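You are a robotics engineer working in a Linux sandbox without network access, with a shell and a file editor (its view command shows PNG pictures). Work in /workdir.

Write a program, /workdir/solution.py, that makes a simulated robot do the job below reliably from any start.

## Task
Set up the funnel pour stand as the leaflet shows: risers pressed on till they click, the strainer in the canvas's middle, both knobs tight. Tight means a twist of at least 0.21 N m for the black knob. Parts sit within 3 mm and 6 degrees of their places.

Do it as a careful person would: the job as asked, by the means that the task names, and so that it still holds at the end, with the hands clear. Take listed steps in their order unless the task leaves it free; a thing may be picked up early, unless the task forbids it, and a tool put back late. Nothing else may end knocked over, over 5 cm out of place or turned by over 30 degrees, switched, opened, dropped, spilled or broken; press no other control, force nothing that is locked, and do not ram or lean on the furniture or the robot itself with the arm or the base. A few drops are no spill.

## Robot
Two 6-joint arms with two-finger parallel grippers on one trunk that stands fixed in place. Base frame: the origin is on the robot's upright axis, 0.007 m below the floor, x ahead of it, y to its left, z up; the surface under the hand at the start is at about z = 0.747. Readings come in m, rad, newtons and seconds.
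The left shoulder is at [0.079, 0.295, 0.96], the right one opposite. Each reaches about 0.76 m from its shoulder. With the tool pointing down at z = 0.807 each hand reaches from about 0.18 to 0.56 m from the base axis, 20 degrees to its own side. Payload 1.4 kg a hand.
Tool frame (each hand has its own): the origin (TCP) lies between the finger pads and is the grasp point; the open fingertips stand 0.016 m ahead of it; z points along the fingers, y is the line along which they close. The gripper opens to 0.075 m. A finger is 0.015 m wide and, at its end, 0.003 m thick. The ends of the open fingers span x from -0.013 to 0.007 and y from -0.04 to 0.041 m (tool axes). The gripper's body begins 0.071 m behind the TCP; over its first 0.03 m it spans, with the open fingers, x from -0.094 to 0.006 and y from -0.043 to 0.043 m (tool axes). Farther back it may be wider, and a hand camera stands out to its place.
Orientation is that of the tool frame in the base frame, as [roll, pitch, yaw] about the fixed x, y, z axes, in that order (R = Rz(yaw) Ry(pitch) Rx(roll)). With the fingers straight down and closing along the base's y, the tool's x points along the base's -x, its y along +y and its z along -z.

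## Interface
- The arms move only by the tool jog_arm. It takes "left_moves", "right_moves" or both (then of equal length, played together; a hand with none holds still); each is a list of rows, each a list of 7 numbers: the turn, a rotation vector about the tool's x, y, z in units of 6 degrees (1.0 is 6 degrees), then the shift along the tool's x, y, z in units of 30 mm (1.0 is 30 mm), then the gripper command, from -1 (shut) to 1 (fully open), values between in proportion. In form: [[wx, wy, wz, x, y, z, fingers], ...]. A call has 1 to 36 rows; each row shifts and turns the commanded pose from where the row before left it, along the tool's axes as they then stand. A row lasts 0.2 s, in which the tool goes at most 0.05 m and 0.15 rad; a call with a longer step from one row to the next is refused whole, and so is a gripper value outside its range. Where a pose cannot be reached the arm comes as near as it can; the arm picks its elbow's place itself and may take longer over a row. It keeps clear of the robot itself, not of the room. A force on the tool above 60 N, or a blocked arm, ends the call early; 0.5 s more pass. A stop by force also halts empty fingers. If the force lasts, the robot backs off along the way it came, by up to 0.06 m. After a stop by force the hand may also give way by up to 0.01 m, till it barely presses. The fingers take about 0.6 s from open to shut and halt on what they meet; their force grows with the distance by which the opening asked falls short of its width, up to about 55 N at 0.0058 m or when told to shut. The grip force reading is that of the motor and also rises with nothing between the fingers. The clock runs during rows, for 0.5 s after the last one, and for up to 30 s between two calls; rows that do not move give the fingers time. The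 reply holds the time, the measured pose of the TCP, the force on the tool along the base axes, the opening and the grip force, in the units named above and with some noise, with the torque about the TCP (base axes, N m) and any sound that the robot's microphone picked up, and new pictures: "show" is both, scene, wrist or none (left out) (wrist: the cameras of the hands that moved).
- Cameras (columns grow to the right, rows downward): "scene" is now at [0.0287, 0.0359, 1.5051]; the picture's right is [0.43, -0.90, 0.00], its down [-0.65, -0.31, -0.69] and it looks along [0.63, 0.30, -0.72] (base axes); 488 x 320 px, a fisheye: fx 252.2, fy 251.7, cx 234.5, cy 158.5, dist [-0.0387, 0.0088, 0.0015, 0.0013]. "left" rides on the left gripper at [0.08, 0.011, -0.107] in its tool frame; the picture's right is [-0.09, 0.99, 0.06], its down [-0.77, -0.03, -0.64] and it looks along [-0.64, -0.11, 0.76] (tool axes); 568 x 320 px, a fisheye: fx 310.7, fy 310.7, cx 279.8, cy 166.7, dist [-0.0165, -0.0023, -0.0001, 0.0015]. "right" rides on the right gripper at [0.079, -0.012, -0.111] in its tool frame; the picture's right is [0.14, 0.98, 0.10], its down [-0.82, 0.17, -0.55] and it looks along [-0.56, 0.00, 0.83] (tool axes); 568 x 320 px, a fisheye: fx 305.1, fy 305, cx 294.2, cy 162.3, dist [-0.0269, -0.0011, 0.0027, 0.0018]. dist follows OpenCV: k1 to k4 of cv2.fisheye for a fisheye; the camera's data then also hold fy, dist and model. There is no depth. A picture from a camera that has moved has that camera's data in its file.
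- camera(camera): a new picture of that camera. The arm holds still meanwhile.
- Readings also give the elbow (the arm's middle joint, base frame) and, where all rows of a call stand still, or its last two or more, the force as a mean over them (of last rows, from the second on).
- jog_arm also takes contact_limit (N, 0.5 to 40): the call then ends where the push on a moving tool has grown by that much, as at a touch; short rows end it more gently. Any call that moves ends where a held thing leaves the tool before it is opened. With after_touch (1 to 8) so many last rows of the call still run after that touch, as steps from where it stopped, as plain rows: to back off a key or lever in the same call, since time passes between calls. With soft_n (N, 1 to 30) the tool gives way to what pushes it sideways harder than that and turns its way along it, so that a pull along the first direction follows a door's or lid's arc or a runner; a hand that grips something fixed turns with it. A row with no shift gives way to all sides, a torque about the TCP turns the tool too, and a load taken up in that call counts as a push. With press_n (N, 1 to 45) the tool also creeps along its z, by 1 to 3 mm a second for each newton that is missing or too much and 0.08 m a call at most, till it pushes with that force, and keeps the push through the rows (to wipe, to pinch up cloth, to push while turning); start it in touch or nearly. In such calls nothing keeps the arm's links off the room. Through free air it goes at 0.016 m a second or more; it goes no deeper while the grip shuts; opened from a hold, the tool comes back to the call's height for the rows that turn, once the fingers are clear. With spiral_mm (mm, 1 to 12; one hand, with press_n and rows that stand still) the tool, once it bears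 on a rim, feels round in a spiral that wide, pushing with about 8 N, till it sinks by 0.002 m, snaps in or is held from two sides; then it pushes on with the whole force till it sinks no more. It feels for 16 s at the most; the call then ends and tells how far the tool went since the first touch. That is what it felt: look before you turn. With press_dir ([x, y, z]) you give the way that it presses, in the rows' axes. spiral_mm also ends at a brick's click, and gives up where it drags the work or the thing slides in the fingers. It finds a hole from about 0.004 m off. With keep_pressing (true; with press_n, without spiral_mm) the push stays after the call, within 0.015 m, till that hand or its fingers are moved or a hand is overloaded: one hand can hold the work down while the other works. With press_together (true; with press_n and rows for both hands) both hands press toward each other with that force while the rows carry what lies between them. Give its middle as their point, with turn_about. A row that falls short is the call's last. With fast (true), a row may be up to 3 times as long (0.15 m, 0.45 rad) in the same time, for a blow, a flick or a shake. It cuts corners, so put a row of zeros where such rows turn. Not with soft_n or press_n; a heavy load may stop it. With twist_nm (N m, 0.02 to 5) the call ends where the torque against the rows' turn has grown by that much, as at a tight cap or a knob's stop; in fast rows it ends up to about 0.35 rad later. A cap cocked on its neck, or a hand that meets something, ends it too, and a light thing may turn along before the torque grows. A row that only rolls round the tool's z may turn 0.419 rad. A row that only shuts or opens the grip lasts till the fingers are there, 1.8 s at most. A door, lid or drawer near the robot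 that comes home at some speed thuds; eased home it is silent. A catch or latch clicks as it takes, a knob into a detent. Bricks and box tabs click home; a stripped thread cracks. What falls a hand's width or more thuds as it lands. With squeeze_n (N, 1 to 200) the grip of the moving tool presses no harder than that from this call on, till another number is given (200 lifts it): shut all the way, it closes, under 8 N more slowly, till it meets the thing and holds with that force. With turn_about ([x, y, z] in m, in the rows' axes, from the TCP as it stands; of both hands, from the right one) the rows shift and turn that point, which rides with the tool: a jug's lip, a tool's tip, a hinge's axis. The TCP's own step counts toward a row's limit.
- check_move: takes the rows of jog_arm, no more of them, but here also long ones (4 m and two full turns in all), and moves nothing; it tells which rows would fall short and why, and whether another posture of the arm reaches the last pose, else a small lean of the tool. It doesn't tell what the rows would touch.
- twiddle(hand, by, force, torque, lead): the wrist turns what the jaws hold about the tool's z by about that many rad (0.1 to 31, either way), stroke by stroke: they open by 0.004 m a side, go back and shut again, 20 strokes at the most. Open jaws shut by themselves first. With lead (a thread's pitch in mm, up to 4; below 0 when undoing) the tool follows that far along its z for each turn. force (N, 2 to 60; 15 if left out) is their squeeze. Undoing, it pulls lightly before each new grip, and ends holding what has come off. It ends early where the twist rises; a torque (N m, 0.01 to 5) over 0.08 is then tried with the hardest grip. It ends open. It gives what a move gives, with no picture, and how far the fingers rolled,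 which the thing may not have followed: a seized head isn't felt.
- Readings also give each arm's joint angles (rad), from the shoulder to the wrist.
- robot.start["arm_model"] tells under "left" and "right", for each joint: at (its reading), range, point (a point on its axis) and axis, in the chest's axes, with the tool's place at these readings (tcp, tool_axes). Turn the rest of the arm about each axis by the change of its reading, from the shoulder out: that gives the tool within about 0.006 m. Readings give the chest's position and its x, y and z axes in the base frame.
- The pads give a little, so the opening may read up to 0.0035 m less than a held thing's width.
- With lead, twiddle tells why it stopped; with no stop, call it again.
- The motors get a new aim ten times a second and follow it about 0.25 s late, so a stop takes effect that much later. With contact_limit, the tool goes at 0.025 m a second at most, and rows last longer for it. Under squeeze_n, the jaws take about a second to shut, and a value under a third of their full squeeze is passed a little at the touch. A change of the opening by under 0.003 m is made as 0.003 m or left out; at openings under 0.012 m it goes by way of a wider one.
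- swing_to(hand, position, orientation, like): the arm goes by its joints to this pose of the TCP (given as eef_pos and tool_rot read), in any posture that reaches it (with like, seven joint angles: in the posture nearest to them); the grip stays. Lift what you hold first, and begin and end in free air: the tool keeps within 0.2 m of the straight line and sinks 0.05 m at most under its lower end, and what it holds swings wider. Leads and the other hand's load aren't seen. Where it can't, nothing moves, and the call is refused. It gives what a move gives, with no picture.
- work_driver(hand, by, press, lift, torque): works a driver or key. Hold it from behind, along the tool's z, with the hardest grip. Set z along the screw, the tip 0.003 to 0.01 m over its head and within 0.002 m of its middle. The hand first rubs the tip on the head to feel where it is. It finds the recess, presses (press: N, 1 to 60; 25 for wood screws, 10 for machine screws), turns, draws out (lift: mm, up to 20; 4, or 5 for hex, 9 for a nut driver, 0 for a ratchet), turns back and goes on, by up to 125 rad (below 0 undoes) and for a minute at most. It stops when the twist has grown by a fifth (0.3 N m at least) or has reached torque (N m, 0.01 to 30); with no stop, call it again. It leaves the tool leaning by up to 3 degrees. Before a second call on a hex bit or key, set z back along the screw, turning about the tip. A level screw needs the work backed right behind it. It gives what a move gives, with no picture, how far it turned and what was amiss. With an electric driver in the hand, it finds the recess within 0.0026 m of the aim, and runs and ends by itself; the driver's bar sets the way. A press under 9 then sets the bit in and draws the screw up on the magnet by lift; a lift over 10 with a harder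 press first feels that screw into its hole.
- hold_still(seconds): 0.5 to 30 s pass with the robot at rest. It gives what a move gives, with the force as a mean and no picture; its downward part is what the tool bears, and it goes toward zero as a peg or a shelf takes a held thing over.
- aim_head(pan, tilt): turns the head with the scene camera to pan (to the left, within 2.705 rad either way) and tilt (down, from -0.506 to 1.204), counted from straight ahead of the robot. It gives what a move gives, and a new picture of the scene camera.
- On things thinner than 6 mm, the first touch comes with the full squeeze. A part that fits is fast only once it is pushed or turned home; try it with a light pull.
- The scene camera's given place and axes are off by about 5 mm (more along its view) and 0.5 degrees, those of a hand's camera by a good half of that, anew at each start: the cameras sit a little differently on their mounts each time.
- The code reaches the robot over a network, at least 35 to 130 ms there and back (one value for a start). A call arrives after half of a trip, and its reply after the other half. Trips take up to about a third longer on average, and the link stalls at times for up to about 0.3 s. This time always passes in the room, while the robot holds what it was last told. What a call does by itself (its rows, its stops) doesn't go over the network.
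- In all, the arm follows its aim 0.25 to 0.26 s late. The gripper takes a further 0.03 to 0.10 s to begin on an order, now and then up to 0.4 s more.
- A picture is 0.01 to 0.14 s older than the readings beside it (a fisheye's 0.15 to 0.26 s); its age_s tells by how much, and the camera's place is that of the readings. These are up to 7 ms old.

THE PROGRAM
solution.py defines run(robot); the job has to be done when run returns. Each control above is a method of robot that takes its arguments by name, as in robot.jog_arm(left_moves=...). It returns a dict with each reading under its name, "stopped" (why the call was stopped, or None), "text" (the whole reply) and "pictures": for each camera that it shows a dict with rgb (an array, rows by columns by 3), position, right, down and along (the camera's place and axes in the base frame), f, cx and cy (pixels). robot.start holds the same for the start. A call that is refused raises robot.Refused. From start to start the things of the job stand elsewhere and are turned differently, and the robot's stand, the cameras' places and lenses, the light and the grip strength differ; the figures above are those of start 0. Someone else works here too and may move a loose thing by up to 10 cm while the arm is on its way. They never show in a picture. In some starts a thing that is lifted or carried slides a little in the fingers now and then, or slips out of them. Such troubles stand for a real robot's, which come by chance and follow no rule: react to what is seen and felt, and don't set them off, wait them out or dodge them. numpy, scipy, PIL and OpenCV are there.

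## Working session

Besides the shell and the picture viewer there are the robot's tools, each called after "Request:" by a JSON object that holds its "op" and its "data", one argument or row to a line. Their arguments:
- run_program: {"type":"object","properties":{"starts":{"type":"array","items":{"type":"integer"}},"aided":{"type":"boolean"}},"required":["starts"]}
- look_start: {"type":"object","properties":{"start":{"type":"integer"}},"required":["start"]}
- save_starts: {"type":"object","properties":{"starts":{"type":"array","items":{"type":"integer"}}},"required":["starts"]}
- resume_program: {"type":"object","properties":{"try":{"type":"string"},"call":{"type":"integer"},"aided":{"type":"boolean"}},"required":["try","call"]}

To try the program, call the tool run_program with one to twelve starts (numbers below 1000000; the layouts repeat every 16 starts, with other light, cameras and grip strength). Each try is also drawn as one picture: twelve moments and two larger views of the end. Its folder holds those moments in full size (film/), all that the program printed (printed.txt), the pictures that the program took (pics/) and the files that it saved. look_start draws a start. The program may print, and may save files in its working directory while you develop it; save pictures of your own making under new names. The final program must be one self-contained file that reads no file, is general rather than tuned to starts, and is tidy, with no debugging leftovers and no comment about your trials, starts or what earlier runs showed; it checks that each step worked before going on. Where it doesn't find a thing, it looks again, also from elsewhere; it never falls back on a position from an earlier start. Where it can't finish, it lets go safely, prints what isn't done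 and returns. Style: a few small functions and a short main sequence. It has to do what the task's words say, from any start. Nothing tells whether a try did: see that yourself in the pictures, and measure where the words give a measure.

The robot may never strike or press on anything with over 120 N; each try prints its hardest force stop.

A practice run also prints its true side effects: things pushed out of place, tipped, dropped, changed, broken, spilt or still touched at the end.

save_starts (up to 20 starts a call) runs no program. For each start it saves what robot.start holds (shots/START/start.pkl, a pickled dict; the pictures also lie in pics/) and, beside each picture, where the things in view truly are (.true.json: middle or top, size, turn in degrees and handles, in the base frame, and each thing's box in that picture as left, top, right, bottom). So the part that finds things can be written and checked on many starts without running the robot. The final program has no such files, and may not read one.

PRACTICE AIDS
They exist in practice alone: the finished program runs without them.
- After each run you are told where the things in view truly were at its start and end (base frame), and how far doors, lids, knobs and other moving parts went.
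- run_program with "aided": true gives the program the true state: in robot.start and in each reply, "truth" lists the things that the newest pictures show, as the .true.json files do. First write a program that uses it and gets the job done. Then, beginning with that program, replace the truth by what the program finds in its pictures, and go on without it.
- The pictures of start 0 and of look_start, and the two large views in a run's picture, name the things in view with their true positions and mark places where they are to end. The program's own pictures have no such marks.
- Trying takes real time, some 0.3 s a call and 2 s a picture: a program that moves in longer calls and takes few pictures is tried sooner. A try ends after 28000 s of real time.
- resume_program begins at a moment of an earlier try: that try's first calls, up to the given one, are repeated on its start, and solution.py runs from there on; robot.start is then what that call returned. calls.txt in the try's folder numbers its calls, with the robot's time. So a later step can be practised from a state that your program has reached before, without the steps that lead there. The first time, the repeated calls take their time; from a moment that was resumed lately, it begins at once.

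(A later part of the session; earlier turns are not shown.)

```bash
cd /workdir && ls && wc -l src/* dev/*.py dev/*.sh | tail -80 && cat src/a_geom.py src/b_view.py
```

```text
dev
pics
runs
shots
solution.py
src
start0
   159 src/a_geom.py
   229 src/b_view.py
   151 src/c_models.py
   215 src/d_arm.py
   249 src/e_bench.py
    75 src/f_plan.py
   124 src/g_hands.py
   118 src/h_steps.py
    10 dev/a5.py
     7 dev/a6.py
    11 dev/armdata2.py
    32 dev/armfit.py
    23 dev/armfit2.py
    29 dev/armfit3.py
    98 dev/base0.py
    20 dev/caldata.py
    27 dev/calfit.py
     8 dev/check.py
    13 dev/clear.py
    15 dev/crops.py
    14 dev/data.py
    14 dev/det.py
    16 dev/dl.py
    14 dev/e1.py
    22 dev/e10.py
    24 dev/e11.py
    15 dev/e12.py
    29 dev/e13.py
     7 dev/e14.py
    18 dev/e15.py
     4 dev/e16.py
    12 dev/e17.py
    20 dev/e2.py
    42 dev/e3.py
    18 dev/e4.py
    16 dev/e5.py
    23 dev/e6.py
    27 dev/e7.py
    15 dev/e8.py
    13 dev/e9.py
    13 dev/ed.py
    48 dev/fitfinger.py
    24 dev/fitpan.py
    24 dev/fitpan2.py
    30 dev/fitparts.py
    70 dev/hook.py
    25 dev/hyst.py
    11 dev/l3.py
    18 dev/leads.py
    16 dev/mont.py
    10 dev/moved.py
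     9 dev/plotsteps.py
     9 dev/rd.py
    28 dev/reach.py
    16 dev/selfc.py
    24 dev/selfc2.py
    11 dev/show.py
    19 dev/sim.py
     1 dev/sim1.py
    22 dev/simbase.py
    22 dev/stud.py
     6 dev/tail.py
    69 dev/vz.py
    22 dev/why.py
     3 dev/L.sh
    13 dev/build.sh
     2 dev/par.sh
  2541 total
import itertools

import cv2
import numpy as np
from scipy.ndimage import maximum_filter
from scipy.optimize import least_squares
from scipy.spatial import ConvexHull
from scipy.spatial.transform import Rotation

cv2.setNumThreads(1)
MM, DEG = 0.001, np.pi / 180
X, Y, Z = np.eye(3)
norm, inv = np.linalg.norm, np.linalg.inv


# ---------------------------------------------------------------- poses

def unit(v):
    return v / np.maximum(norm(v, axis=-1, keepdims=True), 1e-12)


def shift(*offset):
    T = np.eye(4)
    T[:3, 3] = np.ravel(offset)
    return T


def turn(rotvec):
    T = np.eye(4)
    T[:3, :3] = cv2.Rodrigues(np.asarray(rotvec, float))[0]
    return T


def spin(axis, angles):
    """Turns about one axis, for one angle or an array of them."""
    K = np.zeros((4, 4))
    K[:3, :3] = np.cross(np.eye(3), axis)
    angles = np.asarray(angles)[..., None, None]
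    return np.eye(4) + np.sin(angles) * K + (1 - np.cos(angles)) * (K @ K)


def rotvec(T):
    R = T[:3, :3]
    if np.trace(R) > 2.9999:
        return np.array([R[2, 1] - R[1, 2], R[0, 2] - R[2, 0], R[1, 0] - R[0, 1]]) / 2
    return cv2.Rodrigues(np.ascontiguousarray(R))[0].ravel()


def frame(x, y, z, origin=(0, 0, 0)):
    return np.vstack([np.column_stack([x, y, z, origin]), [0, 0, 0, 1]])


def apply(T, points):
    return points @ np.swapaxes(T[..., :3, :3], -1, -2) + (T[:3, 3] if T.ndim == 2 else T[..., None, :3, 3])


def nudged(T, step):
    """T shifted by step[:3] and turned about its own origin by step[3:], both in the outer axes."""
    out = turn(step[3:]) @ T
    out[:3, 3] = T[:3, 3] + step[:3]
    return out


def gap(A, B):
    """The step that nudges A onto B."""
    return np.concatenate([B[:3, 3] - A[:3, 3], rotvec(B[:3, :3] @ A[:3, :3].T)])


def nearest(poses, T):
    return poses[norm(poses - T, axis=(1, 2)).argmin()]


def angle(a, b):
    return np.arccos(np.clip(unit(a) @ unit(b), -1, 1))


# ---------------------------------------------------------------- shapes (given in mm)

def box(x, y, z):
    """Corners of a box; each argument is a (low, high) pair or a half width."""
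    spans = [(-s, s) if np.isscalar(s) else s for s in (x, y, z)]
    return np.array(list(itertools.product(*spans)), float)


def ring(radius, z, x=0.0, y=0.0, sides=24):
    a = (np.arange(sides) + 0.5) * 2 * np.pi / sides
    return np.column_stack([x + radius * np.cos(a), y + radius * np.sin(a), np.full(sides, z)])


def hole(radius, z, facing=Z, **where):
    rim = ring(radius, z, **where)
    return np.vstack([rim, rim[:1]]), facing


def lathe(*profile, **where):
    return np.vstack([ring(radius, z, **where) for radius, z in profile])


class Shape:
    """A union of convex pieces. Marks are lines (points, outward normal) on it, which count `bold` times; open shells hide nothing."""

    def __init__(self, pieces, marks=(), shells=(), step=4.0, bold=1):
        self.pieces, self.marks, self.planes, edges = pieces, marks, [], []
        for points in [*pieces, *shells]:
            hull = ConvexHull(points)
            self.planes.append(np.unique(hull.equations.round(4), axis=0) * [1, 1, 1, MM])
            normals = hull.equations[:, :3]
            for face, (corners, others) in enumerate(zip(hull.simplices, hull.neighbors)):
                for k, other in enumerate(others):
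                    if other > face and normals[face] @ normals[other] < 0.99999:
                        a, b = points[np.delete(corners, k)]
                        edges.append((a, b, normals[face], normals[other], normals[face] @ normals[other] < 0.6))
        del self.planes[len(pieces):]
        for line, normal in marks:
            edges += [(a, b, normal, normal, True) for a, b in zip(line, line[1:])]
        rows = []
        for a, b, first, second, sharp in edges:
            n = int(np.ceil(norm(b - a) / step - 0.01))
            rows += [[*(a + (b - a) * (i + 0.5) / n) * MM, *(b - a) / n * MM, *first, *second, sharp] for i in range(n)]
        self.points, self.tangents, self.first, self.second, sharp = np.hsplit(np.array(rows), [3, 6, 9, 12])
        self.sharp = sharp[:, 0] > 0
        self.tangents[(self.first == self.second).all(axis=1)] *= bold
        self.corners = np.vstack([*pieces, *shells, *(line for line, _ in marks)]) * MM
        self.centre = (self.corners.max(axis=0) + self.corners.min(axis=0)) / 2
        self.half = np.ptp(self.corners, axis=0) / 2
        self.radius = norm(self.corners - self.centre, axis=1).max()

    def distance(self, points):
        """Roughly how far each point lies outside."""
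        return np.min([(points @ p[:, :3].T + p[:, 3]).max(axis=1) for p in self.planes], axis=0)

    def bottom(self, pose):
        return apply(pose, self.corners)[:, 2].min()

    def hides(self, points, eye, grow=-0.3 * MM):
        hidden = np.zeros(len(points), bool)
        near = norm(np.cross(unit(points - eye), self.centre - eye), axis=1) < self.radius + 2 * MM
        for p in self.planes if near.any() else ():
            rate = (eye - points[near]) @ p[:, :3].T + 1e-12
            t = (grow - points[near] @ p[:, :3].T - p[:, 3]) / rate
            hidden[near] |= np.where(rate < 0, t, 0).max(axis=1, initial=0) < np.where(rate > 0, t, 1).min(axis=1, initial=1)
        return hidden

    def facing(self, eye):
        first, second = (((eye - self.points) * n).sum(axis=1) > 0 for n in (self.first, self.second))
        return np.flatnonzero((first != second) | (self.sharp & first))

    def outline(self, eye):
        """Indices of the edge samples that show from a place."""
        index = self.facing(eye)
        return index[~self.hides(self.points[index], eye)]




def joined(parts):
    """One shape made of several (shape, pose)."""
    pieces = [apply(pose, piece * MM) / MM for shape, pose in parts for piece in shape.pieces]
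    return Shape(pieces, [(apply(pose, line * MM) / MM, pose[:3, :3] @ normal) for shape, pose in parts for line, normal in shape.marks])
# ---------------------------------------------------------------- pictures

RESTING = [0.01, 0.01, 0.004, 0.012, 0.012, 0.2]  # how far a thing on the table may differ from a guess
OPPONENT = np.array([[0.33, 0.33, 0.33], [1.0, -1.0, 0.0], [0.4, 0.4, -0.8]], np.float32)


def gradients(rgb):
    smooth, level = cv2.GaussianBlur(rgb, (0, 0), 0.8), cv2.GaussianBlur(rgb, (0, 0), 5) + 20
    return [cv2.transform(cv2.Sobel(smooth, -1, a, 1 - a, scale=0.125) / level, OPPONENT) for a in (1, 0)]


def edginess(gx, gy, nx, ny):
    """From 0 to 1: how clearly the gradients show an edge across a normal."""
    across, along = (np.sqrt(np.einsum("ijk,ijk->ij", g, g)) for g in (gx * nx + gy * ny, gx * ny - gy * nx))
    strength = np.maximum(across - 0.7 * along, 0)
    return strength / (strength + 0.03)


def tint(rgb):
    """Redness, yellowness and brightness, as logarithms."""
    r, g, b = np.moveaxis(np.log(rgb + 12), -1, 0)
    return np.stack([r - g, (r + g) / 2 - b, np.max([r, g, b], axis=0)], axis=-1)


class View:
    """One picture, with its lens, the camera's pose and the things (shape, pose) that may block it."""

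    def __init__(self, picture):
        self.rgb = np.ascontiguousarray(picture["rgb"][..., :3], np.float32)
        self.size = np.array(self.rgb.shape[1::-1])
        self.focal = np.array([picture["f"], picture.get("fy", picture["f"])])
        self.centre = np.array([picture["cx"], picture["cy"]])
        self.lens = np.r_[np.asarray(picture["dist"])[::-1], 1.0]
        self.pose = frame(picture["right"], picture["down"], picture["along"], picture["position"])
        self.blockers, self.others = [], []
        self.gradients = gradients(self.rgb)

    def pixels(self, local):
        r = np.maximum(np.hypot(local[..., 0], local[..., 1]), 1e-9)
        theta = np.minimum(np.arctan2(r, local[..., 2]), 1.5)
        return local[..., :2] * (theta * np.polyval(self.lens, theta ** 2) / r)[..., None] * self.focal + self.centre

    def project(self, points):
        return self.pixels(apply(inv(self.pose), points))

    def rays(self, pixels):
        flat = (np.asarray(pixels, float) - self.centre) / self.focal
        theta = bent = norm(flat, axis=-1, keepdims=True)
        for _ in range(5):
            theta = bent / np.polyval(self.lens, theta ** 2)
        return np.concatenate([unit(flat) * np.sin(theta), np.cos(theta)], axis=-1) @ self.pose[:3, :3].T

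    def on_level(self, pixels, z):
        rays = self.rays(pixels)
        return self.pose[:3, 3] + rays * (z - self.pose[2, 3]) / np.minimum(rays[..., 2:], -1e-3)

    def sample(self, image, pixels):
        grid = np.asarray(pixels, np.float32)
        out = cv2.remap(image, grid.reshape(len(grid), -1, 2), None, cv2.INTER_LINEAR, borderMode=cv2.BORDER_REPLICATE)
        return out.reshape(grid.shape[:-1] + image.shape[2:])

    def shows(self, points):
        uv = self.project(points)
        clear = ((uv > 3) & (uv < self.size - 4)).all(axis=1) & (norm((uv - self.centre) / self.focal, axis=1) < 0.98)
        for shape, pose in self.blockers + self.others:
            back = inv(pose)
            clear[clear] = ~shape.hides(apply(back, points[clear]), apply(back, self.pose[:3, 3]), 1.0 * MM)
        return clear

    def outline(self, shape, pose):
        """The shape's visible edge samples: own points, pixels, normals in the picture and lengths."""
        index = shape.outline(apply(inv(pose), self.pose[:3, 3]))
        index = index[self.shows(apply(pose, shape.points[index]))]
        points, half = shape.points[index], shape.tangents[index] / 2
        a, uv, b = self.project(apply(pose, np.array([points - half, points, points + half])))
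        return points, uv, unit(b - a) @ [[0, 1], [-1, 0]], np.minimum(norm(b - a, axis=1), 6)

    def edginess(self, pixels, normals):
        """Edginess across each sample's normal, at pixels given as samples by places."""
        return edginess(*(self.sample(g, pixels) for g in self.gradients), *normals.T.astype(np.float32)[..., None, None])


class Edges:
    """The edges that a picture offers near a shape's outline, and how a pose agrees with them."""

    def __init__(self, view, shape, pose, reach):
        self.view = view
        self.points, self.uv, self.normals, self.length = view.outline(shape, pose)
        steps = np.arange(-reach - 1, reach + 2)
        e = np.zeros((0, len(steps)))
        if len(self.uv):
            e = view.edginess(self.uv[:, None] + self.normals[:, None] * steps[:, None], self.normals)
        before, here, after = e[:, :-2], e[:, 1:-1], e[:, 2:]
        self.strength = np.where((here >= before) & (here > after), np.maximum(here - 0.12, 0), 0)
        self.offsets = steps[1:-1] + np.clip((after - before) / (4 * here - 2 * before - 2 * after + 1e-6), -0.5, 0.5)

    def travel(self, local_pose):
        return ((self.view.pixels(apply(local_pose, self.points)) - self.uv) * self.normals).sum(axis=1)

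    def match(self, travel, width):
        """For each sample: how far off its likeliest edge lies (pixels), and that edge's weight."""
        miss = self.offsets - travel[:, None]
        weight = self.strength * np.exp(-0.5 * (miss / width) ** 2)
        rows, best = np.arange(len(miss)), weight.argmax(axis=1)
        return miss[rows, best], weight[rows, best]


def fit(views, shape, pose, slack, prior=None, widths=(5, 2.5, 1.3)):
    """Fits a shape's edges to pictures. slack is the prior pose's uncertainty (three shifts, three turns).

    Returns the pose, a score from 0 to 1 and the information matrix that the pictures gave."""
    prior = pose if prior is None else prior
    stiffness = np.diag(1 / np.square(slack))
    for width in widths:
        found = [Edges(view, shape, pose, int(2 * width + 2)) for view in views]
        for _ in range(4):
            info, pull, score, total = np.zeros((6, 6)), np.zeros(6), 0.0, 10.0
            trials = [pose] + [nudged(pose, 1e-5 * e) for e in np.eye(6)]
            for edges in found:
                back = inv(edges.view.pose)
                travel = np.array([edges.travel(back @ T) for T in trials])
                slope = (travel[1:] - travel[0]) / 1e-5
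                miss, weight = edges.match(travel[0], width)
                weighted = slope * weight * edges.length / (6 * width ** 2)
                info, pull = info + weighted @ slope.T, pull + weighted @ miss
                score, total = score + weight @ edges.length, total + edges.length.sum()
            pose = nudged(pose, np.linalg.solve(info + stiffness, pull + stiffness @ gap(pose, prior)))
    return pose, score / total, info


def slide(view, shape, pose, reach, count=1):
    """The best shifts of the shape's outline over the picture, as turns about the camera."""
    _, uv, normals, length = view.outline(shape, pose)
    if len(uv) < 8:
        return [np.eye(4)]
    keep = slice(None, None, 1 + len(uv) // 200)
    uv, normals, length = uv[keep], normals[keep], length[keep]
    eye, rays = view.pose[:3, 3], view.rays(uv)
    middle = unit(rays.mean(axis=0))
    first = unit(np.cross(middle, view.pose[:3, 0]))
    axes = np.array([first, np.cross(middle, first)]) / view.focal[0]
    flow = np.stack([view.project(eye + rays + np.cross(axis, rays)) - uv for axis in axes], axis=1)
    steps = np.arange(-(reach // 2), reach // 2 + 1) * 2.0
    grid = np.stack(np.meshgrid(steps, steps), axis=-1).reshape(-1, 2)
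    score = (length @ view.edginess(uv[:, None] + grid @ flow, normals)).reshape(len(steps), -1).astype(np.float32)
    peaks = np.where(score >= cv2.dilate(score, np.ones((5, 5))), score, 0).ravel()
    return [shift(eye) @ turn(grid[i] @ axes) @ shift(-eye) for i in np.argsort(-peaks)[:count]]




def likeness(view, points, colour, table):
    """From 0 to 1: how much the picture at these points has a colour (low and high tints) and not the table's."""
    seen = tint(view.sample(view.rgb, view.project(points)))
    relative = seen - table[2] * Z
    alike = np.exp(-0.5 * (((relative - relative.clip(*colour)) / [0.08, 0.1, 0.15]) ** 2).sum(axis=-1))
    if colour is not WOOD:
        alike *= 1 - np.exp(-0.5 * (((seen - table) / [0.08, 0.1, 0.4]) ** 2).sum(axis=-1))
    return np.where(view.shows(points.reshape(-1, 3)).reshape(alike.shape), alike, 0.1).astype(np.float32)


def sweep(view, thing, poses, span, table):
    """Slides the thing's outline at each pose over a top view of the table. Returns the best matches as (score, pose)."""
    shape, eye = thing.kind.shape, view.pose[:3, 3]
    middle = np.r_[poses[0][:2, 3], apply(poses[0], shape.points)[:, 2].mean()]
    cell = max(0.8 * norm(middle - eye) / view.focal[0], min(shape.radius / 22, 0.004))
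    (nx, ny), rim = (np.array(span) / cell).astype(int), int(1.8 * shape.radius / cell)
    plane = middle + np.moveaxis(np.mgrid[-nx - rim:nx + rim + 1, -ny - rim:ny + rim + 1, 0:1][..., 0], 0, -1) * cell
    shown = view.shows(plane.reshape(-1, 3)).reshape(plane.shape[:2])
    gy, gx = gradients(view.sample(cv2.GaussianBlur(view.rgb, (0, 0), 0.4 * cell * view.focal[0] / norm(middle - eye)), view.project(plane)))
    edges = [np.where(shown, edginess(gx, gy, *np.float32([np.sin(a), -np.cos(a)])), 0.2) for a in np.arange(12) * np.pi / 12]
    alike, scores = likeness(view, plane, thing.colour, table), []
    for pose in poses:
        index = shape.outline(apply(inv(pose), eye))
        ends = apply(pose, shape.points[index] + np.multiply.outer([-0.5, 0.5], shape.tangents[index])) - eye
        a, b = (ends * (middle[2] - eye[2]) / ends[..., 2:] + eye - middle)[..., :2] / cell
        length = np.cumsum(norm(b - a, axis=1))
        even = np.searchsorted(length, np.linspace(0, length[-1], 64))
        places, ways = ((a + b)[even] / 2).clip(-rim, rim), np.round(np.arctan2(*(b - a)[even].T[::-1]) * 12 / np.pi).astype(int) % 12
        inside = 0.55 * places[::4] + 0.45 * places.mean(axis=0)
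        outline = sum(edges[k][i:i + 2 * nx + 1, j:j + 2 * ny + 1] for k, (i, j) in zip(ways, places.round().astype(int) + rim))
        colour = sum(alike[i:i + 2 * nx + 1, j:j + 2 * ny + 1] for i, j in inside.round().astype(int) + rim)
        scores.append(outline * np.sqrt(colour))
    scores = np.array(scores)
    peaks = np.argwhere(scores >= np.maximum(maximum_filter(scores, 7, mode="wrap"), 0.7 * scores.max()))
    peaks = peaks[np.argsort(-scores[tuple(peaks.T)])[:5]]
    return [(scores[k, i, j], shift((i - nx) * cell, (j - ny) * cell, 0) @ poses[k]) for k, i, j in peaks]


def search(view, thing, centre, span):
    """The likeliest resting pose of a thing within span (x, y) of a point on the table, and its score."""
    kind, best = thing.kind, (0.0, None)
    around = centre + np.mgrid[-1:1:15j, -1:1:15j, 0:1].reshape(3, -1).T * (np.r_[span, 0] + kind.shape.radius)
    around = around[view.shows(around)]
    if len(around) < 10:
        return best
    table = np.median(tint(view.sample(view.rgb, view.project(around))), axis=0)
    matches = []
    for rest in kind.rests:
        yaws = np.arange(0, 360 // kind.sides if abs(rest[2, 2]) > 0.99 else 360, 7.5 if kind.shape.radius < 0.1 else 3) * DEG
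        odds = 1.0 if rest is kind.rests[0] else 0.88
        matches += [(odds * score, odds, pose) for score, pose in sweep(view, thing, shift(centre) @ spin(Z, yaws) @ rest, span, table)]
    for _, odds, start in sorted(matches, key=lambda match: -match[0])[:7]:
        pose, score, _ = fit([view], kind.shape, start, RESTING, widths=(3, 2, 1.3))
        inside = apply(pose, 0.55 * kind.shape.points + 0.45 * kind.shape.points.mean(axis=0))
        best = max(best, (odds * score * np.sqrt(likeness(view, inside, thing.colour, table).mean()), pose), key=lambda found: found[0])
    return best


def stud_first(view, thing, pose):
    """Turns a post's pose end for end where the picture shows its stud at the other end."""
    def evidence(pose):
        stud = apply(pose, np.outer([0.133, 0.136, 0.139], Z))
        sight, before = unit(view.pose[:3, 3] - stud[1]), 0 if thing.pose is None else 0.04 * thing.pose[:3, 2] @ pose[:3, 2]
        if not (view.shows(stud).all() and -0.55 < sight @ pose[:3, 2] < 0.85):
            return before
        across = np.outer([-0.008, 0, 0.008], unit(np.cross(sight, pose[:3, 2])))
        left, middle, right = tint(view.sample(view.rgb, view.project(stud + across[:, None]))).mean(axis=1) * [2, 1.5, 1]
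        return before + min(norm(middle - left), norm(middle - right)) - 0.22

    return max(pose, pose @ shift(POST_LENGTH * MM * Z) @ spin(X, np.pi), key=evidence) if thing.kind is POST else pose


def track(view, shape, pose, slack, reach, spread=(0, 0, 0, 0, 0, 0)):
    """Fits a shape that lies within reach pixels of a pose, or of poses spread around it. Returns pose and score."""
    starts = [nudged(pose, np.array(step)) for step in itertools.product(*({-s, 0, s} for s in spread))]
    fits = [fit([view], shape, move @ start, slack, start)[:2]
            for start in starts for move in [np.eye(4), *slide(view, shape, start, reach, 2)]]
    return max(fits, key=lambda found: found[1])
```

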